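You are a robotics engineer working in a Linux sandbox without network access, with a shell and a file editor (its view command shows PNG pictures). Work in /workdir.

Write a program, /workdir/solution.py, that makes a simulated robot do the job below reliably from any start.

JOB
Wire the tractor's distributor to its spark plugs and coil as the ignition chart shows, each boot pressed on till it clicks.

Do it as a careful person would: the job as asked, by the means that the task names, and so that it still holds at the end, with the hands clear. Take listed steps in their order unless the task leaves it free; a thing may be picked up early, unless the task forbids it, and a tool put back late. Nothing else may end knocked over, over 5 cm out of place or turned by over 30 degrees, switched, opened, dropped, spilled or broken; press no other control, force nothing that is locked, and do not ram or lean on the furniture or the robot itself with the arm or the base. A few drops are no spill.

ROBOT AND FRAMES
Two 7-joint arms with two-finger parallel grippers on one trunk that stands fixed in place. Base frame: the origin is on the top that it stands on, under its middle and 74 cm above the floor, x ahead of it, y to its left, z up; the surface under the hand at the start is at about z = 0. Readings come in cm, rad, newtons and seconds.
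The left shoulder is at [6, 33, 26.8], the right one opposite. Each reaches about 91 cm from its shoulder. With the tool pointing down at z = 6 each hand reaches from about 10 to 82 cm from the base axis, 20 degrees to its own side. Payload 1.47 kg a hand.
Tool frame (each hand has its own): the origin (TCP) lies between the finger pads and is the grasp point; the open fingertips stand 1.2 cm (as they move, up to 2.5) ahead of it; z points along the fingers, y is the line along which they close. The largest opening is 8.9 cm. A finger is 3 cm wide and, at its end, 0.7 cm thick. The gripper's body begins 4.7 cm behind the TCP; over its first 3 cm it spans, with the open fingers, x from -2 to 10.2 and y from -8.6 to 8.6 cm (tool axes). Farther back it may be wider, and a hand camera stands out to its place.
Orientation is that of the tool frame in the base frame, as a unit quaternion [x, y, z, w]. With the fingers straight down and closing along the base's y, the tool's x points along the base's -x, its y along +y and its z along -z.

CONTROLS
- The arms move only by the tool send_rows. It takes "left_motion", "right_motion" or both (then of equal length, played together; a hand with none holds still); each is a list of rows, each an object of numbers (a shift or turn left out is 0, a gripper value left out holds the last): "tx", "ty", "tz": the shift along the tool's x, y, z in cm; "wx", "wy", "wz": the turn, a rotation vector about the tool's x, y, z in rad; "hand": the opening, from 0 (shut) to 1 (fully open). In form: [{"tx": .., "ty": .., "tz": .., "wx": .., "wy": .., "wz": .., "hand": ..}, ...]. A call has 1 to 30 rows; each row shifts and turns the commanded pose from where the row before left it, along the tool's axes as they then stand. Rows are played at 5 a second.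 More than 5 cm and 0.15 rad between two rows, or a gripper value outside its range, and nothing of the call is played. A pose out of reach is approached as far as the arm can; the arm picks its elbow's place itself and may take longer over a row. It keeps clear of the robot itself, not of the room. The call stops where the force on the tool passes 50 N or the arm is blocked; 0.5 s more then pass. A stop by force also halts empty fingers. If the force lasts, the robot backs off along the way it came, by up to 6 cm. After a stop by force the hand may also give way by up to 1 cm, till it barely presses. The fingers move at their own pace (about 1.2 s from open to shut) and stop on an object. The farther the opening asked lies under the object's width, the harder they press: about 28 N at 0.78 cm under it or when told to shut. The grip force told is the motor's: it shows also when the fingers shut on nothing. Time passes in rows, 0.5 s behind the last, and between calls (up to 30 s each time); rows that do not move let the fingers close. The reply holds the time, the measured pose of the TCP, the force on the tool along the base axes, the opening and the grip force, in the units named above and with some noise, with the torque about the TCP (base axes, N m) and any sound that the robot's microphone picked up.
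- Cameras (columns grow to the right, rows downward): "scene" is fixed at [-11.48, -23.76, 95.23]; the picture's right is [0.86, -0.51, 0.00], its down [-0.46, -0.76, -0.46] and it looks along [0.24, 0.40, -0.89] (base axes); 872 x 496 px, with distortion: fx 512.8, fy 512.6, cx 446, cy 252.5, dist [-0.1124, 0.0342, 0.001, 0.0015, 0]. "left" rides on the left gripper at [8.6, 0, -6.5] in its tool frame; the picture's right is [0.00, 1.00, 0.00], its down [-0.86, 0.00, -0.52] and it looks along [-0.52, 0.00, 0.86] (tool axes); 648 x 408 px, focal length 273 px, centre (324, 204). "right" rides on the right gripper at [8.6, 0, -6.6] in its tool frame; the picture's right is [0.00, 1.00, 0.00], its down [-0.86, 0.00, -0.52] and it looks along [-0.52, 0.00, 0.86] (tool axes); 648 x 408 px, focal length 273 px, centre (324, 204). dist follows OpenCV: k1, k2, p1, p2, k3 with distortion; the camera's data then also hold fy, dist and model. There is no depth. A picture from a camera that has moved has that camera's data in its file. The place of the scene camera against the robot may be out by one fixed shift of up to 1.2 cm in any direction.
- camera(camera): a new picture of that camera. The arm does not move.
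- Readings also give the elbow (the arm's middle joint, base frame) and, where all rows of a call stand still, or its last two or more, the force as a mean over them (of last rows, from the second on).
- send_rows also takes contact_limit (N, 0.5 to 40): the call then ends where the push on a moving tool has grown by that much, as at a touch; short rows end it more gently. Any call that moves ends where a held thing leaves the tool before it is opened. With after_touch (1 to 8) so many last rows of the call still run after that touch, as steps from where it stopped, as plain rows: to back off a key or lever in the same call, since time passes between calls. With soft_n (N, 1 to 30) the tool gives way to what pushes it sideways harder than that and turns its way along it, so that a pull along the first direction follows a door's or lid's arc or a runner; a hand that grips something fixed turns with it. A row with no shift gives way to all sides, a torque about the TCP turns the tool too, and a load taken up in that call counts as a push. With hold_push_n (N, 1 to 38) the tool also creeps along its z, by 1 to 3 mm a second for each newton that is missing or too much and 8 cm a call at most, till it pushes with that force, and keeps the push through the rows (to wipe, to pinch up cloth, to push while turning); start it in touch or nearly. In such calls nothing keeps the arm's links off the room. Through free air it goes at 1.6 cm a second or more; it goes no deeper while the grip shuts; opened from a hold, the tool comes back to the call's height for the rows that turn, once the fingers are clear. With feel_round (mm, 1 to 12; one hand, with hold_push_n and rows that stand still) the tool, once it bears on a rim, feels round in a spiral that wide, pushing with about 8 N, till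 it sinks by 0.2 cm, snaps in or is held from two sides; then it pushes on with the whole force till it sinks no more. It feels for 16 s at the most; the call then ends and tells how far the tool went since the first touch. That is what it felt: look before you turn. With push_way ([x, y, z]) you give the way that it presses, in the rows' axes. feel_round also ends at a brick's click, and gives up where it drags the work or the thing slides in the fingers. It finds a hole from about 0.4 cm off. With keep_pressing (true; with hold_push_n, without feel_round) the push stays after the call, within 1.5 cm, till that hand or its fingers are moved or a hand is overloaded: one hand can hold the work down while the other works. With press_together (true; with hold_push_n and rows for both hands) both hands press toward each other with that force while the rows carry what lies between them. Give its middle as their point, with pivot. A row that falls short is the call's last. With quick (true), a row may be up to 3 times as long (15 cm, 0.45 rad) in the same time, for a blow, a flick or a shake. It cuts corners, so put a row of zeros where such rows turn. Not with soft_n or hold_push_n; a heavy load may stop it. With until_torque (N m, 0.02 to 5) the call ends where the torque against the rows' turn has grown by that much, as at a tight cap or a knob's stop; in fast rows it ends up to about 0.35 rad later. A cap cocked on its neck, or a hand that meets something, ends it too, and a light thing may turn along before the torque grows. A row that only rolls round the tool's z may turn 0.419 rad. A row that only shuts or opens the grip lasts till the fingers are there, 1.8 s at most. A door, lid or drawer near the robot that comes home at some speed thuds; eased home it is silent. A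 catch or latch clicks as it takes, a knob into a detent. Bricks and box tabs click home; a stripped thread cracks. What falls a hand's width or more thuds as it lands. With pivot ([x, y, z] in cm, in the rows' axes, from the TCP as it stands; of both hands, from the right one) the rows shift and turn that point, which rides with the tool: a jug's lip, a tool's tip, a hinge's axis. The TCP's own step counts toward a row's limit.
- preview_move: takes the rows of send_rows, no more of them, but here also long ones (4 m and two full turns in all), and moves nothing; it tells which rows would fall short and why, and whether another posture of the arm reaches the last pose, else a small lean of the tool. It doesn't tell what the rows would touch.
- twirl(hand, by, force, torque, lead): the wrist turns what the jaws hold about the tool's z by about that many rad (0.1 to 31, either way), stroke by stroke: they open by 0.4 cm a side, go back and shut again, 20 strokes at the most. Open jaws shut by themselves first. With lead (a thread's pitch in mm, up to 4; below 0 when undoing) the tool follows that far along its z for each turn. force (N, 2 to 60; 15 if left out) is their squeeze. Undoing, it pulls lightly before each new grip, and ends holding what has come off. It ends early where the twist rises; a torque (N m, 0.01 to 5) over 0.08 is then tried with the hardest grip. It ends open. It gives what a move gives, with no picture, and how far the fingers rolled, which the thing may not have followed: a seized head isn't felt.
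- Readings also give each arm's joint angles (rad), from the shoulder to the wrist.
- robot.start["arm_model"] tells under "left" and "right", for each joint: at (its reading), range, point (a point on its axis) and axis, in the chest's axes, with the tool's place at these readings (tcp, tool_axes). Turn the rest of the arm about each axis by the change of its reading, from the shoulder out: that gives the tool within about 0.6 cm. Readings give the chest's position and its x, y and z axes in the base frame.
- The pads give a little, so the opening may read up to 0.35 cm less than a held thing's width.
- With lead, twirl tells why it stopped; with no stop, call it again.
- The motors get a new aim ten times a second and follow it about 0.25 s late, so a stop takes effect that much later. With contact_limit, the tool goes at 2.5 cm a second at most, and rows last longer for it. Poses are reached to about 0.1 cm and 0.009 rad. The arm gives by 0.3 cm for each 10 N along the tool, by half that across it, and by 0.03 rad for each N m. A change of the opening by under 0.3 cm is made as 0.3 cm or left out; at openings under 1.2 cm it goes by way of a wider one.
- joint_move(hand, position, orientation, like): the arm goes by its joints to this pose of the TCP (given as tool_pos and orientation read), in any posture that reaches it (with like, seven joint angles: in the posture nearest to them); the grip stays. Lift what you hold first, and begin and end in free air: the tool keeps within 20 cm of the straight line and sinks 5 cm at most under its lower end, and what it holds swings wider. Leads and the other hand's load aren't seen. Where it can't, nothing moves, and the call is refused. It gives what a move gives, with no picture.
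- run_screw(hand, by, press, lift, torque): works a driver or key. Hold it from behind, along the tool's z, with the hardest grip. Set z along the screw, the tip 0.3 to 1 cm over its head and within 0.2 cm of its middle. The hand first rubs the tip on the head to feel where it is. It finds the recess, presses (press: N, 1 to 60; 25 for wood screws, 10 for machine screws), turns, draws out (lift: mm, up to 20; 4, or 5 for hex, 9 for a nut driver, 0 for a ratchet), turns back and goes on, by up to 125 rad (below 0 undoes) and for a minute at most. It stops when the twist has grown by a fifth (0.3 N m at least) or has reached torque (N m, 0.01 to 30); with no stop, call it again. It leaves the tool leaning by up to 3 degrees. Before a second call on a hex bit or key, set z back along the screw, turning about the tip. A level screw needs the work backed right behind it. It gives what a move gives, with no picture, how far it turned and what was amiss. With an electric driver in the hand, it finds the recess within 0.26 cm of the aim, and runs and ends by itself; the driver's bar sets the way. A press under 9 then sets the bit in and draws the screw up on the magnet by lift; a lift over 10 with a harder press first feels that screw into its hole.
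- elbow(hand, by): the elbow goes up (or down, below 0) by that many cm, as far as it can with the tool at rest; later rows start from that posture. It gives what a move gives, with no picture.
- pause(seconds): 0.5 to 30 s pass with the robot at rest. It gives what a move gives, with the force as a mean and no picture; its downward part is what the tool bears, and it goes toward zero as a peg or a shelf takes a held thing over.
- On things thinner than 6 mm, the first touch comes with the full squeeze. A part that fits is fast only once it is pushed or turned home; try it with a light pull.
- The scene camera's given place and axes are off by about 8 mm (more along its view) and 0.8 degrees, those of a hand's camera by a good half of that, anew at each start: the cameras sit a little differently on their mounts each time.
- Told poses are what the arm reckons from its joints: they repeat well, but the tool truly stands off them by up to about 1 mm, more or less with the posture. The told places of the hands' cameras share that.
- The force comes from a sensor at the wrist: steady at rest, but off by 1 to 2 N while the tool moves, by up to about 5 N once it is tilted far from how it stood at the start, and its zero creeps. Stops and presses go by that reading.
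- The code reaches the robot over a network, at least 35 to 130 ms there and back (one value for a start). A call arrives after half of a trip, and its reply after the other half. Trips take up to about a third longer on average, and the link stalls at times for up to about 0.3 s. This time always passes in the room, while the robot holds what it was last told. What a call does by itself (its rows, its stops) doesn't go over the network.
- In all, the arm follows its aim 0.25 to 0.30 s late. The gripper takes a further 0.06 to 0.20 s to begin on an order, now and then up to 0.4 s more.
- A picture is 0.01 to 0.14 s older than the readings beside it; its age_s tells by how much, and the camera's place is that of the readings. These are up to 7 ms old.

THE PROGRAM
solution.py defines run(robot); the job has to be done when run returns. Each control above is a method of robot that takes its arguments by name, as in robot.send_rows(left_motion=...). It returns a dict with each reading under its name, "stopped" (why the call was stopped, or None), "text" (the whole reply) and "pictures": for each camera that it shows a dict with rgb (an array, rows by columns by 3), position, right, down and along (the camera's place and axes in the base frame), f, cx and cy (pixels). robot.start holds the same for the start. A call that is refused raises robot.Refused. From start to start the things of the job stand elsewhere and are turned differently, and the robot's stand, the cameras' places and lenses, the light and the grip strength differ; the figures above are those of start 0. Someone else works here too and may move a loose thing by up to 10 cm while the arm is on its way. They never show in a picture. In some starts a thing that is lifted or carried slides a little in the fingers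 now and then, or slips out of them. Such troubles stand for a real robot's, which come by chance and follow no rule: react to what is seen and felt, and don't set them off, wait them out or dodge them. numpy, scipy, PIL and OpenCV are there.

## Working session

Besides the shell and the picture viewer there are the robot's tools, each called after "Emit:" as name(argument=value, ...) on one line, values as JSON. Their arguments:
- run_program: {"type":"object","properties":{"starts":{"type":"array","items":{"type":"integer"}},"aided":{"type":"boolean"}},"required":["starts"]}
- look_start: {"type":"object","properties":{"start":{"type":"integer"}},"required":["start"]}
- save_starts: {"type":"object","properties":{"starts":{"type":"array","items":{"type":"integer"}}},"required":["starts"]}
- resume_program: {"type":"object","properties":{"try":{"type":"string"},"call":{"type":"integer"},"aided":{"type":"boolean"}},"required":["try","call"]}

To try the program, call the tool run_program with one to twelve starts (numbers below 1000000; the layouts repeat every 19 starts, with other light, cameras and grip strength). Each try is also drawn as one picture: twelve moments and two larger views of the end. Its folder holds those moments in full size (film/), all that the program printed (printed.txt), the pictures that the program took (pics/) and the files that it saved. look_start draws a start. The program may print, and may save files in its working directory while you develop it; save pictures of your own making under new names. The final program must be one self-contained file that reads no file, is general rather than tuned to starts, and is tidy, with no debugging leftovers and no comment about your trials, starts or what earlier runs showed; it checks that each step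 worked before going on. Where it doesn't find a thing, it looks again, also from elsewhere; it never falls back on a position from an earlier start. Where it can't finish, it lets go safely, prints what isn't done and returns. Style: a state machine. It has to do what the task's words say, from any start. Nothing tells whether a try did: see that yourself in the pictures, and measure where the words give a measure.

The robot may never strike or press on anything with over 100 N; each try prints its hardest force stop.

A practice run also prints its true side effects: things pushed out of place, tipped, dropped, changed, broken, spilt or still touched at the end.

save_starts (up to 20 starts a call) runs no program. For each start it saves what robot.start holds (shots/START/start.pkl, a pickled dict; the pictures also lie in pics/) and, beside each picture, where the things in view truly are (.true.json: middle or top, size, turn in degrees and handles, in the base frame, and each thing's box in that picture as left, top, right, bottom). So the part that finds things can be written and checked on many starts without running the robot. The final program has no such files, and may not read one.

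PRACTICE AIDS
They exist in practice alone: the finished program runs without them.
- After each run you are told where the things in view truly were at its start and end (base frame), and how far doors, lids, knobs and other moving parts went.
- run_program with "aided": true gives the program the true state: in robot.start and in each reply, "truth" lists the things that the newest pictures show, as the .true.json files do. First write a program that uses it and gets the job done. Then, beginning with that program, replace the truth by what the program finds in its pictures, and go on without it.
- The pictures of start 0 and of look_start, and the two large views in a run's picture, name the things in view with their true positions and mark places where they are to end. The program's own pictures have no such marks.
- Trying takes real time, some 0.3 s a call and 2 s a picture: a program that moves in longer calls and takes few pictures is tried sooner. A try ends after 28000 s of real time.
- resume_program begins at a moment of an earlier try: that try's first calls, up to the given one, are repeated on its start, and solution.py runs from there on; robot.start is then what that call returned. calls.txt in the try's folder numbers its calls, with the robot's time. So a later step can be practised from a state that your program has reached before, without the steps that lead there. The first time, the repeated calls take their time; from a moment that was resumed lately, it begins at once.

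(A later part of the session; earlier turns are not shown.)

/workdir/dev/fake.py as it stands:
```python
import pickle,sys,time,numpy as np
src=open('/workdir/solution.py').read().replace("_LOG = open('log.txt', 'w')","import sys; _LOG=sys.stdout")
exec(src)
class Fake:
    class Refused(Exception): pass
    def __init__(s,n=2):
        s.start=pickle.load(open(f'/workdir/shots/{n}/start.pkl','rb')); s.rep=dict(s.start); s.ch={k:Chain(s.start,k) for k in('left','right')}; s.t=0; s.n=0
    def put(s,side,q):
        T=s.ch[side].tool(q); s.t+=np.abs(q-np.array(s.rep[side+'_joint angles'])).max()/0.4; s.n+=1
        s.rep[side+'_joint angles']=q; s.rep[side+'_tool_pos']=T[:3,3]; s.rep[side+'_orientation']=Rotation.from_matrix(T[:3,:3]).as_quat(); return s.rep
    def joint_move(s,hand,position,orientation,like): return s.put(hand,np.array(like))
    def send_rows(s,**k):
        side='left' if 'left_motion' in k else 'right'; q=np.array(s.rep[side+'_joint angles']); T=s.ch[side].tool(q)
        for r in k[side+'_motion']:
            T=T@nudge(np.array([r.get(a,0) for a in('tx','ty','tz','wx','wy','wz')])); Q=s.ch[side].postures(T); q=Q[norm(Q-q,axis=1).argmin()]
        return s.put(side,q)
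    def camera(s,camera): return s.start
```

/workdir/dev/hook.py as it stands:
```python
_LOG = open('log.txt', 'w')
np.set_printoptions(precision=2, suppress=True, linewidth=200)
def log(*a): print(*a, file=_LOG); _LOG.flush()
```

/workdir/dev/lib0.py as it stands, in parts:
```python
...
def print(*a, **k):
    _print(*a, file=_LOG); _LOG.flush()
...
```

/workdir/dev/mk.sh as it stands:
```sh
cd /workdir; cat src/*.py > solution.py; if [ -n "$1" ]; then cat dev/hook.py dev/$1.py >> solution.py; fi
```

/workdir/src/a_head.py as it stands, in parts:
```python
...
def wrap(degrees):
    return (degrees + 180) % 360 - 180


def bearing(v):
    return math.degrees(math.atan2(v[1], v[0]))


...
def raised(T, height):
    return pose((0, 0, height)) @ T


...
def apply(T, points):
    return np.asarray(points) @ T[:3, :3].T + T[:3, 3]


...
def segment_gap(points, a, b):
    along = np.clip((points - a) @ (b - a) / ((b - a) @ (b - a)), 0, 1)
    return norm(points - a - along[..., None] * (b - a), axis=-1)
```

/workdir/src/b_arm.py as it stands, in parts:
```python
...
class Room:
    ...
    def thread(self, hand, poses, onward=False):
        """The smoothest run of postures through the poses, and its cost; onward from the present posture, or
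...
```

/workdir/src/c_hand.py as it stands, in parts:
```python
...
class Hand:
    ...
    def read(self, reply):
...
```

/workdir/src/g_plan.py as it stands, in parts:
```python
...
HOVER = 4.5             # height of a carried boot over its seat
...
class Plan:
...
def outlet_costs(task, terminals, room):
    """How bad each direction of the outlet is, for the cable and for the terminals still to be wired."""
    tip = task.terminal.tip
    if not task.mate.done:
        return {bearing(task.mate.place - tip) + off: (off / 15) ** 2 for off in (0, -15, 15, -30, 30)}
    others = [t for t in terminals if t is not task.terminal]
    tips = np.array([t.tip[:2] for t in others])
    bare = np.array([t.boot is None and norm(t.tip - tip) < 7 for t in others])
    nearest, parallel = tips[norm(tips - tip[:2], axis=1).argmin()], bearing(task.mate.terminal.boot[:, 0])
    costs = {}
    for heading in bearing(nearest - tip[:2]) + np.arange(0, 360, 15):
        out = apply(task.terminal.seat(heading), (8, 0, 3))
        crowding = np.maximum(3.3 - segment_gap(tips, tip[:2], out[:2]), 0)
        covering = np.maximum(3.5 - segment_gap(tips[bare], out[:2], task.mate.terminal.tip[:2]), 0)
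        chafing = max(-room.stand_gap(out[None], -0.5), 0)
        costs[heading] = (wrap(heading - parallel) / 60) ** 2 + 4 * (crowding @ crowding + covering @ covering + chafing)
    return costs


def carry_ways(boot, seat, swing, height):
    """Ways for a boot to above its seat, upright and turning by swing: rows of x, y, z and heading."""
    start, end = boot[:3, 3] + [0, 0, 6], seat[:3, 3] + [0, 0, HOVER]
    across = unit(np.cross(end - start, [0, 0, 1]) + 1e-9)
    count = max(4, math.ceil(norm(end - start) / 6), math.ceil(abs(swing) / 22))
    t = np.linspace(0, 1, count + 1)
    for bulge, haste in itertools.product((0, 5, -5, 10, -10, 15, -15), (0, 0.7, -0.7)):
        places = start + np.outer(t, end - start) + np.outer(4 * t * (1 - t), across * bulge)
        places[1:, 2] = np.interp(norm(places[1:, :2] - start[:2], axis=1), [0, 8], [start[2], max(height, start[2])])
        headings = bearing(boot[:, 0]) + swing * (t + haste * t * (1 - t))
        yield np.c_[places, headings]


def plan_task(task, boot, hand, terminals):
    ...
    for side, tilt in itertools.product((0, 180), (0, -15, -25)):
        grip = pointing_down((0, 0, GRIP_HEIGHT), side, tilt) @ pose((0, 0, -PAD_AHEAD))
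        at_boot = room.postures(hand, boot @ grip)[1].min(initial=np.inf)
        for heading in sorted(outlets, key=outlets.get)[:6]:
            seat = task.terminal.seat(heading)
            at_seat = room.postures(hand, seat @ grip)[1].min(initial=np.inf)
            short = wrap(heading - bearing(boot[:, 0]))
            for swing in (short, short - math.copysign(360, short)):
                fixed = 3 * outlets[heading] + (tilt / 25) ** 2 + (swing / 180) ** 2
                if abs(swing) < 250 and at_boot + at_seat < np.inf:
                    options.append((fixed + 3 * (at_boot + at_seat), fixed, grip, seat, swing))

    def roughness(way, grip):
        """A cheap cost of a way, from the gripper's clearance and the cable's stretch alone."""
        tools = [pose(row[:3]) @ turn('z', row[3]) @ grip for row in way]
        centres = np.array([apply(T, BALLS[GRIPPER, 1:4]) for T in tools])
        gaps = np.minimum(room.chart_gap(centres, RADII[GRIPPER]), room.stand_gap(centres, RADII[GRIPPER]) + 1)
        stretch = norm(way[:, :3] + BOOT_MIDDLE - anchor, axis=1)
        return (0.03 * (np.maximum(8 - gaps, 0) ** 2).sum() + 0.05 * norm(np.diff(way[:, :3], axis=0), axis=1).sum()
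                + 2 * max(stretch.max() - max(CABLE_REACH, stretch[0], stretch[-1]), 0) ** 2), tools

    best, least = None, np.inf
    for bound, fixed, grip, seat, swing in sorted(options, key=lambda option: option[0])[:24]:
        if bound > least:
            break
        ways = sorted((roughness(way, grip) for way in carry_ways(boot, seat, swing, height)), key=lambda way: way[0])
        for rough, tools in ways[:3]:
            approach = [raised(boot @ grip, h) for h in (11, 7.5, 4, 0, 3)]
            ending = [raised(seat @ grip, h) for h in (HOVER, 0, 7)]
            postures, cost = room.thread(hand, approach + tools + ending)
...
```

```bash
cd /workdir/src
python3 - <<'E'
s=open('g_plan.py').read()
a=s.index("    others = [t for t in terminals"); b=s.index("def carry_ways")
s=s[:a]+'''    others = [t for t in terminals if t is not task.terminal]
    tips = np.array([t.tip[:2] for t in others])
    bare = tips[[t.boot is None and norm(t.tip - tip) < 7 for t in others]]
    columns = np.array([hand.chain.shoulder[:2] for hand in room.hands])
    nearest, parallel = tips[norm(tips - tip[:2], axis=1).argmin()], bearing(task.mate.terminal.boot[:, 0])
    costs = {}
    for heading in bearing(nearest - tip[:2]) + np.arange(0, 360, 15):
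        out = apply(task.terminal.seat(heading), (8, 0, 0))[:2]
        lacks = np.r_[3.3 - segment_gap(tips, tip[:2], out), 5.5 - segment_gap(columns, tip[:2], out),
                      3.5 - segment_gap(bare, out, task.mate.terminal.tip[:2])]
        costs[heading] = (wrap(heading - parallel) / 30) ** 2 + 16 * (np.maximum(lacks, 0) ** 2).sum()
    return costs


'''+s[b:]
s=s.replace("(off / 15) ** 2 for off","(off / 8) ** 2 for off")
s=s.replace("fixed = 3 * outlets[heading] + (tilt / 25) ** 2 + (swing / 180) ** 2","fixed = outlets[heading] - tilt / 8 + side / 360 + (swing / 180) ** 2 + at_boot + at_seat")
s=s.replace("if abs(swing) < 250 and at_boot + at_seat < np.inf:","if abs(swing) < 250 and fixed < np.inf:").replace("options.append((fixed + 3 * (at_boot + at_seat), fixed, grip, seat, swing))","options.append((fixed, grip, seat, swing))")
a=s.index("    best, least = None, np.inf")
s=s[:a]+'''    trials = []
    for fixed, grip, seat, swing in sorted(options, key=lambda option: option[0])[:30]:
        ways = sorted((roughness(way, grip) for way in carry_ways(boot, seat, swing, height)), key=lambda way: way[0])
        trials += [(fixed + rough + rank / 2, grip, seat, tools) for rank, (rough, tools) in enumerate(ways[:5])]
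    best, least = None, np.inf
    for fixed, grip, seat, tools in sorted(trials, key=lambda trial: trial[0]):
        if fixed + 1 > least:
            break
        approach = [raised(boot @ grip, h) for h in (11, 7.5, 4, 0, 3)]
        ending = [raised(seat @ grip, h) for h in (HOVER, 0, 7)]
        postures, cost = room.thread(hand, approach + tools + ending)
        if DEBUG: print('      ', 'toward' if grip[0,0]>0 else 'away  ', round(np.degrees(np.arccos(-grip[2,2]))), round(bearing(seat[:,0])), len(tools), tools[len(tools)//2][:2,3], '%.1f %.1f' % (fixed, cost / 8))
        if fixed + cost / 8 < least:
            best, least = Plan(hand, grip, seat, postures[:3], postures[5:-2]), fixed + cost / 8
    return best


'''
open('g_plan.py','w').write(s)
E
cd /workdir; echo "DEBUG=0" > dev/s0.py; sh dev/mk.sh s0; cd /tmp; python3 /tmp/t9.py 3
```

```text
P4 away   tilt   0 outlet  -51 psi    0.. -51 mid [19. -7. 16.] q [ 1.94 -0.11 -0.7   2.33 -0.09  0.89 -0.95] | look 0.6s plan 0.8s hops 4 6 7s
T4 NONE
P3 away   tilt   0 outlet   67 psi    0..  67 mid [25. 37. 16.] q [-0.16 -0.38  0.83  2.5  -2.79 -0.94  1.6 ] | look 0.7s plan 2.2s hops 4 6 12s
T3 away   tilt  15 outlet   75 psi  -98..-285 mid [24. 30. 19.] q [ 1.12 -1.26  0.31  3.01  0.14  1.59 -0.65] | look 0.5s plan 6.2s hops 4 6 16s
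P2 away   tilt   0 outlet   65 psi   -0..  65 mid [25. 41. 16.] q [ 1.28 -0.54 -0.5   2.68  2.84 -0.97  2.16] | look 0.7s plan 0.8s hops 5 6 13s
T2 toward tilt  15 outlet  -45 psi   65.. 135 mid [19. 28. 19.] q [ 1.24 -0.99  0.18  2.94  0.28  1.42  0.46] | look 0.7s plan 3.8s hops 4 7 14s
P1 away   tilt   0 outlet   63 psi    0..  63 mid [21. 47. 16.] q [ 0.57 -0.61 -0.37  2.75  2.89 -0.98  1.49] | look 0.7s plan 1.2s hops 6 5 13s
T1 away   tilt  25 outlet   45 psi -130..-315 mid [22. 36. 19.] q [-0.86  0.98  2.92  2.93 -0.25  1.62 -0.11] | look 0.6s plan 4.5s hops 4 10 10s
CO toward tilt   0 outlet  -38 psi  180.. 142 mid [14. -5. 17.] q [-0.89 -0.29  2.23  1.97 -2.87 -1.01 -1.27] | look 0.8s plan 1.3s hops 7 5 14s
TC toward tilt  15 outlet  -90 psi  -37..  90 mid [17.  6. 19.] q [ 0.26  0.49  1.37  2.15 -0.75  0.73 -2.64] | look 0.5s plan 0.8s hops 7 7 9s
P4 away   tilt   0 outlet  -51 psi    0.. -51 mid [19. -7. 16.] q [ 1.94 -0.11 -0.7   2.33 -0.09  0.89 -0.95] | look 0.5s plan 0.8s hops 4 6 7s
T4 toward tilt   0 outlet  -60 psi   -5.. 120 mid [20.  6. 19.] q [ 0.31  1.19  1.69  1.91 -1.17  1.55 -2.99] | look 0.7s plan 1.0s hops 3 8 9s
P3 away   tilt   0 outlet   67 psi    0..  67 mid [25. 37. 16.] q [-0.16 -0.38  0.83  2.5  -2.79 -0.94  1.6 ] | look 0.8s plan 2.2s hops 4 6 12s
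T3 away   tilt  15 outlet   75 psi  -98..-285 mid [28. 27. 19.] q [ 1.12 -1.26  0.31  3.01  0.14  1.59 -0.65] | look 0.5s plan 5.5s hops 5 6 14s
P2 away   tilt   0 outlet   65 psi   -0..  65 mid [25. 41. 16.] q [ 1.28 -0.54 -0.5   2.68  2.84 -0.97  2.16] | look 0.7s plan 0.8s hops 5 6 13s
T2 toward tilt   0 outlet  -45 psi   65.. 135 mid [23. 25. 19.] q [ 2.12 -1.4  -0.42  3.05 -0.41  1.48  1.3 ] | look 0.7s plan 3.0s hops 4 7 14s
P1 away   tilt   0 outlet   63 psi    0..  63 mid [21. 47. 16.] q [ 0.57 -0.61 -0.37  2.75  2.89 -0.98  1.49] | look 0.7s plan 1.2s hops 6 5 15s
T1 away   tilt  25 outlet   45 psi -130..-315 mid [26. 32. 19.] q [ 1.76 -1.    0.28  2.95  0.04  1.57 -0.5 ] | look 0.6s plan 2.3s hops 4 8 10s
CO toward tilt   0 outlet  -38 psi  180.. 142 mid [14. -5. 17.] q [-0.89 -0.29  2.23  1.97 -2.87 -1.01 -1.27] | look 0.8s plan 1.3s hops 7 5 14s
TC toward tilt  15 outlet  -90 psi  -37..  90 mid [17.  6. 19.] q [ 0.26  0.49  1.37  2.15 -0.75  0.73 -2.64] | look 0.5s plan 0.8s hops 6 7 10s
P4 away   tilt   0 outlet  -51 psi    0.. -51 mid [19. -7. 16.] q [ 1.94 -0.11 -0.7   2.33 -0.09  0.89 -0.95] | look 0.6s plan 0.8s hops 4 6 7s
T4 toward tilt   0 outlet  -60 psi   -5.. 120 mid [20.  6. 19.] q [ 0.31  1.19  1.69  1.91 -1.17  1.55 -2.99] | look 0.6s plan 1.2s hops 3 8 9s
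P3 away   tilt   0 outlet   67 psi    0..  67 mid [25. 37. 16.] q [-0.16 -0.38  0.83  2.5  -2.79 -0.94  1.6 ] | look 0.7s plan 2.3s hops 4 6 12s
T3 away   tilt  15 outlet   75 psi  -98..-285 mid [28. 27. 19.] q [ 1.12 -1.26  0.31  3.01  0.14  1.59 -0.65] | look 0.5s plan 5.4s hops 4 6 14s
P2 away   tilt   0 outlet   65 psi   -0..  65 mid [25. 41. 16.] q [ 1.28 -0.54 -0.5   2.68  2.84 -0.97  2.16] | look 0.7s plan 0.8s hops 5 6 13s
T2 toward tilt   0 outlet  -45 psi   65.. 135 mid [23. 25. 19.] q [ 2.12 -1.4  -0.42  3.05 -0.41  1.48  1.3 ] | look 0.7s plan 3.0s hops 4 7 14s
P1 away   tilt   0 outlet   63 psi    0..  63 mid [21. 47. 16.] q [ 0.57 -0.61 -0.37  2.75  2.89 -0.98  1.49] | look 0.7s plan 1.2s hops 6 5 15s
T1 away   tilt  25 outlet   45 psi -130..-315 mid [29. 29. 19.] q [ 1.76 -1.    0.28  2.95  0.04  1.57 -0.5 ] | look 0.6s plan 1.8s hops 4 7 10s
CO toward tilt   0 outlet  -38 psi  180.. 142 mid [14. -5. 17.] q [-0.89 -0.29  2.23  1.97 -2.87 -1.01 -1.27] | look 0.8s plan 1.3s hops 7 5 14s
TC toward tilt  15 outlet  -90 psi  -37..  90 mid [17.  6. 19.] q [ 0.26  0.49  1.37  2.15 -0.75  0.73 -2.64] | look 0.5s plan 0.8s hops 6 7 10s
```

```bash
cd /workdir && wc -l src/*.py && cat src/a_head.py src/b_arm.py
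```

```text
   91 src/a_head.py
  206 src/b_arm.py
  135 src/c_hand.py
  121 src/d_view.py
  140 src/e_find.py
  171 src/f_boot.py
  117 src/g_plan.py
  152 src/h_job.py
 1133 total
"""Wires the distributor to its spark plugs and coil.

Lengths are in cm and angles in degrees (joint angles in rad); poses are 4 x 4 matrices in the base frame.
A boot's frame has its origin in the mouth, z along the body and x along the outlet that the cable leaves by.
"""
import functools
import itertools
import math
from dataclasses import dataclass

import cv2
import numpy as np
from numpy.linalg import inv, norm
from scipy import ndimage
from scipy.optimize import least_squares, linear_sum_assignment
from scipy.spatial.transform import Rotation


class Trouble(Exception):
    """A step did not work; the message says why."""


# ---------------------------------------------------------------- geometry

def unit(v):
    return v / norm(v, axis=-1, keepdims=True)


def wrap(degrees):
    return (degrees + 180) % 360 - 180


def bearing(v):
    return math.degrees(math.atan2(v[1], v[0]))


def rot(axis, rad):
    """Rotation matrices about x, y or z, for one angle or an array of them."""
    k = 'xyz'.index(axis)
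    i, j = (k + 1) % 3, (k + 2) % 3
    R = np.zeros(np.shape(rad) + (3, 3))
    R[..., k, k] = 1
    R[..., i, i] = R[..., j, j] = np.cos(rad)
    R[..., j, i], R[..., i, j] = np.sin(rad), -np.sin(rad)
    return R


def pose(place=(0, 0, 0), axes=np.eye(3)):
    T = np.eye(4)
    T[:3, :3], T[:3, 3] = axes, place
    return T


def turn(axis, degrees):
    return pose(axes=rot(axis, math.radians(degrees)))


def nudge(six):
    """The pose given by a shift and a rotation vector."""
    return pose(six[:3], Rotation.from_rotvec(six[3:]).as_matrix())


def six_of(T):
    return np.r_[T[:3, 3], Rotation.from_matrix(T[:3, :3]).as_rotvec()]


def raised(T, height):
    return pose((0, 0, height)) @ T


def pointing_down(place, heading, tilt):
    """Tool pose whose camera looks along heading; a tilt below 0 lowers the camera."""
    return pose(place) @ turn('z', heading) @ turn('y', 180 + tilt)


def apply(T, points):
    return np.asarray(points) @ T[:3, :3].T + T[:3, 3]


def between(A, B, step, degrees):
    """Evenly spaced poses from A (left out) to B."""
    w = six_of(inv(A) @ B)
    n = max(1, math.ceil(norm(w[:3]) / step - 0.01), math.ceil(math.degrees(norm(w[3:])) / degrees))
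    return [A @ nudge(w * i / n) for i in range(1, n + 1)]


def segment_gap(points, a, b):
    along = np.clip((points - a) @ (b - a) / ((b - a) @ (b - a)), 0, 1)
    return norm(points - a - along[..., None] * (b - a), axis=-1)


# ---------------------------------------------------------------- the arms and the room round them

# Spheres that cover an arm: the joint each rides on, its centre in that joint's frame, its radius.
BALLS = np.array([
    [0, 0, -1.5, -7, 5], [0, 0, -1.5, 0, 5.2], [1, 0, 8, 0, 5], [1, 0, 7.5, 7, 5], [1, 0, 0, 16, 4.8],
    [3, 0, 1, 0, 5], [3, 0, -6, 0, 5], [4, 0, 0, -25, 4.6], [4, 0, 0, -17, 4.3],
    [4, 0, -5, -8, 4], [4, 0, -6, 0, 4], [4, 0, 1, 0, 4.3],
    [6, 0, 0, -25, 4.5], [6, 0, 0, -18.5, 4.2], [6, 0, 2.5, -11.5, 3.8], [6, 0, -2.5, -11.5, 3.8],
    [6, 0, 4.2, -5, 2.3], [6, 0, -4.2, -5, 2.3], [6, -3.6, 0, -9.5, 2.2], [6, 9.3, 0, -6.5, 2.2],
    [6, 6, 0, -10.5, 1.5], [6, 0, 0, -0.5, 2.8]])
RADII = BALLS[:, 4]
SHOULDER, LIMB, FOREPART, GRIPPER, PALM = slice(0, 5), slice(5, None), slice(9, None), slice(12, None), slice(12, -1)
COLUMN_RADIUS, COLUMN_TOP = 4.6, 17
MAST_RADIUS, MAST_FOOT = 1.8, np.array([[-10, -2.3, 0], [7, 2.3, 10.2]])
ROAMING = np.array([[-25, -75, -5], [62, 85, 72]])
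BLOCKED = 1000


class Chain:
    """Forward and inverse kinematics of one arm, from the robot's own model."""

    def __init__(self, start, side):
        model = start['arm_model'][side]
        points = np.array(model['point'] + [model['tcp']]) + start['chest position']
        axes = np.array(model['axis'])
        for i, q in enumerate(model['at']):
            back = Rotation.from_rotvec(-q * unit(axes[i]))
            points[i + 1:] = points[i] + back.apply(points[i + 1:] - points[i])
            axes[i:] = back.apply(axes[i:])
        self.sign, self.range, self.shoulder = np.sign(axes.sum(1)), np.array(model['range']), points[0]
        self.upper, self.fore, self.wrist = np.diff(points[[0, 3, 4, 7]], axis=0) * [1, 0, 1]

    def frames(self, q):
        """For rows of joint angles: the tool's places, the tool's axes and the centres of BALLS."""
        t = np.atleast_2d(q) * self.sign + [0, 0, 0, 0, 0, 0, np.pi]
        R, origin, centres = np.eye(3), self.shoulder, []
        links = {3: self.upper, 4: self.fore, 6: self.wrist}
        for joint, axis in enumerate('zyzyzyz'):
            origin = origin + R @ links.get(joint, np.zeros(3))
            R = R @ rot(axis, t[:, joint])
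            own = BALLS[BALLS[:, 0] == joint, 1:4] * [1, self.sign[0], 1]
            centres.append(origin[..., None, :] + own @ R.transpose(0, 2, 1))
        return origin, R, np.concatenate(centres, 1)

    def tool(self, q):
        places, axes, _ = self.frames(q)
        return pose(places[0], axes[0])

    def postures(self, T):
        """All joint angles that give the tool pose T, one for each degree of the last joint."""
        t7 = np.tile(np.radians(np.arange(-179.5, 180)), 2)
        side = np.repeat([1, -1], 360)
        R6 = T[:3, :3] @ rot('z', np.pi - t7)
        reach = T[:3, 3] - R6 @ self.wrist - self.shoulder
        a, b = norm(self.upper), norm(self.fore)
        offset = math.atan2(self.upper[0], self.upper[2]) - math.atan2(self.fore[0], self.fore[2])
        with np.errstate(invalid='ignore', divide='ignore'):
            t4 = np.arccos(((reach ** 2).sum(1) - a * a - b * b) / (2 * a * b)) + offset
            bent = self.upper + rot('y', t4) @ self.fore
            lean, reach = np.arctan2(bent[:, 0], bent[:, 2]), unit(reach)
            along = (R6[:, :, 1] * reach).sum(1)
            across = R6[:, :, 1] - along[:, None] * reach
            k = -along / np.tan(t4 - lean) / norm(across, axis=1)
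            elbow = k[:, None] * unit(across) + (side * np.sqrt(1 - k * k))[:, None] * np.cross(reach, unit(across))
        ok = np.isfinite(elbow).all(1)
        R3 = np.stack([elbow, np.cross(reach, elbow), reach], 2)[ok] @ rot('y', -lean[ok])
        R56 = (R3 @ rot('y', t4[ok])).transpose(0, 2, 1) @ R6[ok]
        t = np.c_[np.arctan2(R3[:, 1, 2], R3[:, 0, 2]), np.arccos(np.clip(R3[:, 2, 2], -1, 1)),
                  np.arctan2(R3[:, 2, 1], -R3[:, 2, 0]), t4[ok], np.arctan2(-R56[:, 0, 1], R56[:, 1, 1]),
                  np.arctan2(-R56[:, 2, 0], R56[:, 2, 2]), t7[ok]]
        t = np.r_[t, t * [1, -1, 1, 1, 1, 1, 1] + [np.pi, 0, np.pi, 0, 0, 0, 0]]
        q = (t * self.sign + np.pi) % (2 * np.pi) - np.pi
        q[:, 3] %= 2 * np.pi
        return q[((q > self.range[:, 0] + 0.05) & (q < self.range[:, 1] - 0.05)).all(1)]


def post_gap(points, axis, radius, top):
    beside = np.maximum(norm(points[..., :2] - axis[:2], axis=-1) - radius, 0)
    return np.hypot(beside, np.maximum(points[..., 2] - top, 0))


def box_gap(points, box):
    return norm(np.maximum(np.maximum(box[0] - points, points - box[1]), 0), axis=-1)


def ball_gap(centres, radii, others, other_radii):
    return (norm(centres[:, :, None] - others[:, None], axis=3) - radii[:, None] - other_radii).min((1, 2))


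def lowest(centres):
    return (centres[:, GRIPPER, 2] - RADII[GRIPPER]).min(1)


@dataclass
class Chart:
    """The standing chart, as a tent: its frame lies on the middle of the ridge, with x along it."""
    frame: np.ndarray
    half_width: float
    slope: float

    def gap(self, points):
        along, across, up = np.moveaxis(apply(inv(self.frame), points), -1, 0)
        face = np.abs(across) * math.sin(self.slope) + up * math.cos(self.slope)
        return np.hypot(np.maximum(np.abs(along) - self.half_width, 0), np.maximum(np.maximum(face, up), 0))


class Room:
    """What the arms have to keep clear of. Only fingers go between the posts that stand for the work,
    and in transit the grippers stay above floor."""

    def __init__(self):
        self.hands, self.posts, self.chart, self.floor = [], [], None, 29.0

    def chart_gap(self, centres, radii):
        return (self.chart.gap(centres) - radii).min(-1) if self.chart else np.full(centres.shape[:-2], 50.0)

    def stand_gap(self, centres, radii):
        gaps = [post_gap(centres, np.zeros(2), MAST_RADIUS, np.inf), box_gap(centres, MAST_FOOT)]
        gaps += [post_gap(centres, hand.chain.shoulder, COLUMN_RADIUS + 1.5, COLUMN_TOP) for hand in self.hands]
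        return (np.min(gaps, 0) - radii).min(-1)

    def gap(self, hand, centres):
        """The least clearance of an arm, for each set of centres of its BALLS."""
        limb = centres[:, LIMB]
        gaps = [self.stand_gap(limb, RADII[LIMB]), self.chart_gap(limb, RADII[LIMB]),
                (centres[:, 4:12, 2] - RADII[4:12]).min(1) - 15,
                (centres[:, PALM, 2] - RADII[PALM]).min(1),
                ball_gap(centres[:, FOREPART], RADII[FOREPART], centres[:, SHOULDER], RADII[SHOULDER]) - 1.5]
        gaps += [(post_gap(centres[:, PALM], *post) - RADII[PALM]).min(1) + 1 for post in self.posts]
        gaps += [ball_gap(limb, RADII[LIMB], other.balls, RADII) - 1.5 for other in self.hands if other is not hand]
        return np.min(gaps, 0)

    def transit_gap(self, hand, q, floor):
        centres = hand.chain.frames(q)[2]
        gripper = centres[:, GRIPPER]
        inside = np.minimum(gripper - ROAMING[0], ROAMING[1] - gripper).min((1, 2))
        above = lowest(centres) - floor
        return np.min([self.gap(hand, centres), self.chart_gap(centres, RADII) - 2, inside, above], 0)

    def postures(self, hand, T):
        """The postures that reach T clear of everything, and how awkward each is."""
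        q = hand.chain.postures(T)
        if not len(q):
            return q, np.zeros(0)
        centres = hand.chain.frames(q)[2]
        gap = self.gap(hand, centres)
        slack = np.minimum(q - hand.chain.range[:, 0], hand.chain.range[:, 1] - q)
        cost = (20 * (np.maximum(0.25 - slack, 0) ** 2).sum(1) + 0.2 * np.maximum(3.5 - gap, 0) ** 2
                + ((57 - centres[:, 5, 2]) / 20) ** 2 + 16 * np.maximum(0.25 - np.abs(q[:, 5]), 0) ** 2)
        return q[gap > 0.3], cost[gap > 0.3]

    def thread(self, hand, poses, onward=False):
        """The smoothest run of postures through the poses, and its cost; onward from the present posture, or
        from wherever is best."""
        layers, links, total = [hand.q[None]] * onward, [], 0
        for T in poses:
            q, own = self.postures(hand, T)
            if not len(q):
                return None, np.inf
            if layers:
                step = np.abs(q[:, None] - layers[-1])
                cost = (step ** 2).sum(2) + BLOCKED * (step.max(2) > 1) + total
                links.append(cost.argmin(1))
                total = cost.min(1) + own
            else:
                total = own + 0.1 * ((q - hand.q) ** 2).sum(1)
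            layers.append(q)
        if total.min() > BLOCKED:
            return None, np.inf
        picks = [total.argmin()]
        for link in reversed(links):
            picks.insert(0, link[picks[0]])
        return np.array([q[i] for q, i in zip(layers, picks)][onward:]), total.min()

    def route(self, hand, goal):
        """Postures that lead from the present one to goal by free straight moves of the joints."""
        start = hand.q
        floor = min(self.floor, lowest(hand.chain.frames([start, goal])[2]).min() - 1)
        need = min(0.5, self.transit_gap(hand, [start, goal], floor).min() - 0.2)

        def free(a, b):
            return self.transit_gap(hand, np.linspace(a, b, 3 + int(np.abs(b - a).max() / 0.06)), floor).min() >= need

        way = [start, goal]
        if not free(start, goal):
            chance, trees = np.random.default_rng(0), ([[start]], [[goal]])
            for k in range(3000):
                aim = start + (goal - start) * chance.uniform() + chance.normal(0, min(0.3 + k / 500, 1.5), 7)
                aim = np.clip(aim, hand.chain.range[:, 0] + 0.1, hand.chain.range[:, 1] - 0.2)
                branch = min(trees[k % 2], key=lambda b: norm(b[-1] - aim))
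                aim = branch[-1] + (aim - branch[-1]) * min(1, 0.8 / norm(aim - branch[-1]))
                if free(branch[-1], aim):
                    trees[k % 2].append(branch + [aim])
                    other = min(trees[1 - k % 2], key=lambda b: norm(b[-1] - aim))
                    if free(aim, other[-1]):
                        way = (branch + [aim] + other[::-1])[::-1 if k % 2 else 1]
                        break
            else:
                raise Trouble(f'no free way for the {hand.side} arm')
        stops = [0]
        while stops[-1] < len(way) - 1:
            i = stops[-1]
            stops.append(next(j for j in range(len(way) - 1, i, -1) if j == i + 1 or free(way[i], way[j])))
        return [way[i] for i in stops[1:]]
```

```bash
cd /workdir && cat src/c_hand.py src/d_view.py
```

```text
# ---------------------------------------------------------------- moving a hand

REST = {'left': (-2.8, -0.3, 1.45, 2.1, 0.2, 1.3, 0), 'right': (-0.5, -0.3, 0, 2.0, 0, 1.4, 0)}


class Hand:
    """One arm with its gripper and camera. Rows start from aim, the pose last commanded."""

    def __init__(self, robot, side, room):
        self.robot, self.side, self.room = robot, side, room
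        self.chain = Chain(robot.start, side)
        self.sounds, self.views, self.correction = [], [], np.eye(4)
        self.read(robot.start)
        self.aim = self.tool
        self.mount = inv(self.tool) @ View(self, robot.start['pictures'][side]).told

    def read(self, reply):
        mine = {key[len(self.side) + 1:]: value for key, value in reply.items() if key.startswith(self.side + '_')}
        self.tool = pose(mine['tool_pos'], Rotation.from_quat(mine['orientation']).as_matrix())
        self.q, self.force, self.width = np.array(mine['joint angles']), np.array(mine['wrist_force']), mine['width']
        self.balls = self.chain.frames(self.q)[2]
        self.stopped = reply['stopped']
        if self.stopped:
            self.aim = self.tool
        if reply.get('heard'):
            self.sounds.append(reply['heard'])

    def look(self):
        return View(self, self.robot.camera(camera=self.side)['pictures'][self.side])

    def send(self, rows, **options):
        self.read(self.robot.send_rows(**{self.side + '_motion': rows}, **options))

    def grip(self, opening):
        self.send([{'hand': opening}])

    def move(self, goal, step=2.0, **options):
        """Goes straight to goal; tells whether it got there without a stop."""
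        poses = between(self.aim, goal, step, 7)
        for i in range(0, len(poses), 30):
            rows = []
            for T in poses[i:i + 30]:
                rows.append(dict(zip(('tx', 'ty', 'tz', 'wx', 'wy', 'wz'), six_of(inv(self.aim) @ T).tolist())))
                self.aim = T
            self.send(rows, **options)
            if self.stopped:
                return False
        return True

    def move_freely(self, goal, step=2.0):
        """Goes straight to goal through free air, and takes out what the commanded pose has drifted by."""
        for _ in range(2):
            arrived = self.move(goal, step)
            miss = six_of(inv(goal) @ self.tool)
            if not arrived or norm(miss[:3]) > 1.2 or norm(miss[3:]) > 0.15:
                self.aim = self.tool
                raise Trouble(f'the {self.side} hand did not get where it was sent')
            if norm(miss[:3]) < 0.15:
                break
            self.aim = self.tool

    def hop(self, q):
        """Goes to the posture q by a straight move of the joints, in parts where the tool would stray."""
        places = self.chain.frames(np.linspace(self.q, q, 21))[0]
        stray = segment_gap(places, places[0], places[-1] + 1e-6).max()
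        if stray > 12 or places[:, 2].min() < min(places[0, 2], places[-1, 2]) - 3:
            self.hop((self.q + q) / 2)
            return self.hop(q)
        goal = self.chain.tool(q)
        for _ in range(3):
            try:
                reply = self.robot.joint_move(hand=self.side, position=goal[:3, 3].tolist(), like=list(map(float, q)),
                                              orientation=Rotation.from_matrix(goal[:3, :3]).as_quat().tolist())
            except self.robot.Refused:
                continue
            self.aim = goal
            self.read(reply)
            if self.stopped:
                raise Trouble(f'the {self.side} arm was stopped on its way')
            return
        if np.abs(q - self.q).max() > 1:
            raise Trouble(f'a move of the {self.side} arm was refused')
        self.move_freely(goal)

    def travel(self, q):
        for stop in self.room.route(self, np.array(q)):
            self.hop(stop)

    def follow(self, postures):
        """Passes through the postures, in as few hops as keep close to them."""
        places = self.chain.frames(postures)[0]
        i = 0
        while i < len(postures):
            for j in range(len(postures) - 1, i - 1, -1):
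                line = np.linspace(self.q, postures[j], 30)
                off_place = norm(self.chain.frames(line)[0][:, None] - places[i:j + 1], axis=2).min(0).max()
                off_posture = np.abs(line[:, None] - postures[i:j + 1]).max(2).min(0).max()
                if off_place < 1.2 and off_posture < 0.15 and self.room.gap(self, self.chain.frames(line)[2]).min() > 0:
                    break
            self.hop(postures[j])
            i = j + 1

    def visit(self, poses):
        """Travels to the handiest of the poses; tells whether any can be reached."""
        postures, _ = min((self.room.thread(self, [T]) for T in poses), key=lambda way: way[1], default=(None, 0))
        if postures is not None:
            self.travel(postures[0])
        return postures is not None

    def look_round(self, target, distance, count, views=()):
        """New views of the target, from sides that differ from each other and from those of views."""
        poses = [pointing_down(target, heading, tilt) @ pose((0, 0, -distance))
                 for heading in range(0, 360, 30) for tilt in (-20, 0, 20)]
        new = []
        for _ in range(count):
            for view in (*views, *new):
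                poses = [T for T in poses if unit((T @ self.mount)[:3, 3] - target) @ unit(view.place - target) < 0.87]
            if self.visit(poses):
                new.append(self.look())
        return new

    def rise(self):
        """Goes straight up, as far as it can, toward the floor of transits."""
        lack = self.room.floor + 1 - lowest(self.balls)[0]
        for height in np.arange(lack, 0.7, -2):
            postures, _ = self.room.thread(self, between(self.tool, raised(self.tool, height), 5, 20), onward=True)
            if postures is not None:
                return self.follow(postures)

    def rest(self):
        if np.abs(self.q - REST[self.side]).max() > 0.3:
            self.rise()
            self.travel(REST[self.side])


# ---------------------------------------------------------------- pictures

class View:
    """A picture from a hand's camera. Its pose follows the latest calibration of that camera."""

    def __init__(self, hand, picture):
        self.hand, self.rgb, self.f = hand, np.asarray(picture['rgb'], np.float32), picture['f']
        self.centre = np.array([picture['cx'], picture['cy']])
        axes = np.stack([picture['right'], picture['down'], picture['along']], 1)
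        self.told = pose(picture['position'], Rotation.from_matrix(axes).as_matrix())
        self.value = self.rgb.max(2)
        self.black = 0.45 * np.percentile(self.value, 60)

    @property
    def pose(self):
        return self.told @ self.hand.correction

    @property
    def place(self):
        return self.pose[:3, 3]

    def project(self, points):
        camera = self.pose
        local = (np.asarray(points) - camera[:3, 3]) @ camera[:3, :3]
        return self.centre + self.f * local[..., :2] / np.maximum(local[..., 2:], 0.1)

    def sights(self, pixels):
        """Directions to the pixels, in the camera's own axes."""
        flat = (np.reshape(pixels, (-1, 2)) - self.centre) / self.f
        return unit(np.c_[flat, np.ones(len(flat))])

    def rays(self, pixels):
        return self.sights(pixels) @ self.pose[:3, :3].T

    def at_height(self, pixel, z):
        ray = self.rays(pixel)[0]
        return self.place + ray * (z - self.place[2]) / min(ray[2], -0.01)

    def colours(self, points):
        """The colours seen at a grid of places; black outside the picture."""
        return cv2.remap(self.rgb, np.float32(self.project(points)), None, cv2.INTER_LINEAR)

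    def features(self):
        grey = cv2.cvtColor(np.uint8(self.rgb), cv2.COLOR_RGB2GRAY)
        sift = cv2.SIFT_create(1500, contrastThreshold=0.02, enable_precise_upscale=True)
        keys, looks = sift.detectAndCompute(grey, None)
        return np.array([key.pt for key in keys]).reshape(-1, 2), looks

    def brass(self):
        """The middles of small brass-coloured spots."""
        red, green, blue = cv2.split(cv2.GaussianBlur(self.rgb, (0, 0), 0.6))
        yellow = np.maximum(green - blue - 0.5 * np.abs(red - 1.3 * green), 0)
        purity = np.maximum(green - blue, 0) / (green + blue + 30)
        smooth, strength = cv2.GaussianBlur(yellow, (0, 0), 1), np.sqrt(yellow * purity)
        rise = cv2.morphologyEx(smooth, cv2.MORPH_TOPHAT, cv2.getStructuringElement(cv2.MORPH_ELLIPSE, (17, 17)))
        peaks = (smooth == cv2.dilate(smooth, np.ones((7, 7)))) & (rise > 10) & (purity > 0.2)
        spots = []
        for v, u in np.argwhere(peaks[10:-10, 10:-10]):
            patch = strength[v:v + 21, u:u + 21]
            patch = patch / cv2.GaussianBlur(patch, (0, 0), 0.8)[8:13, 8:13].max()
            labels = ndimage.label(patch > 0.62)[0]
            spot = labels == labels[10, 10]
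            if labels[10, 10] and spot.sum() == spot[1:-1, 1:-1].sum():
                dv, du = ndimage.center_of_mass(np.clip(4 * patch - 2, 0, 1) * ndimage.binary_dilation(spot))
                spots.append((u + du, v + dv))
        return np.array(spots).reshape(-1, 2)


def crossing(a, ray_a, b, ray_b):
    """Where pairs of rays from a and b come closest, the angle they miss by, and the nearer one's length."""
    normal = np.cross(ray_a, ray_b)
    size = (normal ** 2).sum(-1) + 1e-12
    reach_a = (np.cross(b - a, ray_b) * normal).sum(-1) / size
    reach_b = (np.cross(b - a, ray_a) * normal).sum(-1) / size
    miss = ((b - a) * normal).sum(-1) / np.sqrt(size) / (np.hypot(reach_a, reach_b) + 1e-9)
    points = (a + ray_a * reach_a[..., None] + b + ray_b * reach_b[..., None]) / 2
    return points, miss, np.minimum(reach_a, reach_b)


@functools.lru_cache(maxsize=None)
def matches(a, b):
    """Pixels of the same features in two views, without those that ride with the camera."""
    (pixels_a, looks_a), (pixels_b, looks_b) = a.features, b.features
    pairs = []
    if min(len(pixels_a), len(pixels_b)) > 1:
        pairs = [(m.queryIdx, m.trainIdx) for m, n in cv2.BFMatcher().knnMatch(looks_a, looks_b, k=2)
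                 if m.distance < 0.75 * n.distance and norm(pixels_a[m.queryIdx] - pixels_b[m.trainIdx]) > 3]
    i, j = np.array(pairs, int).reshape(-1, 2).T
    return pixels_a[i], pixels_b[j]


def calibrate(hand):
    """Finds how the camera truly sits on the gripper: so that the rays to matched features meet."""
    ends = [[], []]
    for pair in itertools.combinations(hand.views, 2):
        for end, view, pixels in zip(ends, pair, matches(*pair)):
            end += [(view.told, sight) for sight in view.sights(pixels)]
    if len(ends[0]) < 100:
        raise Trouble(f'too few features for the {hand.side} camera')
    ends = [[np.array(column) for column in zip(*end)] for end in ends]

    def meet(six, use=slice(None)):
        rays = []
        for told, sights in ends:
            cameras = told[use] @ nudge(six)
            rays += [cameras[:, :3, 3], np.einsum('nij,nj->ni', cameras[:, :3, :3], sights[use])]
        return crossing(*rays)

    six, f, spread = np.zeros(6), hand.views[0].f, np.repeat([2, 0.04], 3)
    for gate in (12, 4, 1.5):
        points, miss, reach = meet(six)
        good = (np.abs(miss) * f < gate) & (reach > 8) & (reach < 70) & (points[:, 2] > -3)
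        six = least_squares(lambda x: np.r_[meet(x, good)[1] * f, x / spread], six, loss='soft_l1',
                            f_scale=gate / 5, x_scale=spread).x
    if good.sum() < 100:
        raise Trouble(f'the pictures of the {hand.side} camera do not agree')
    hand.correction = nudge(six)
```

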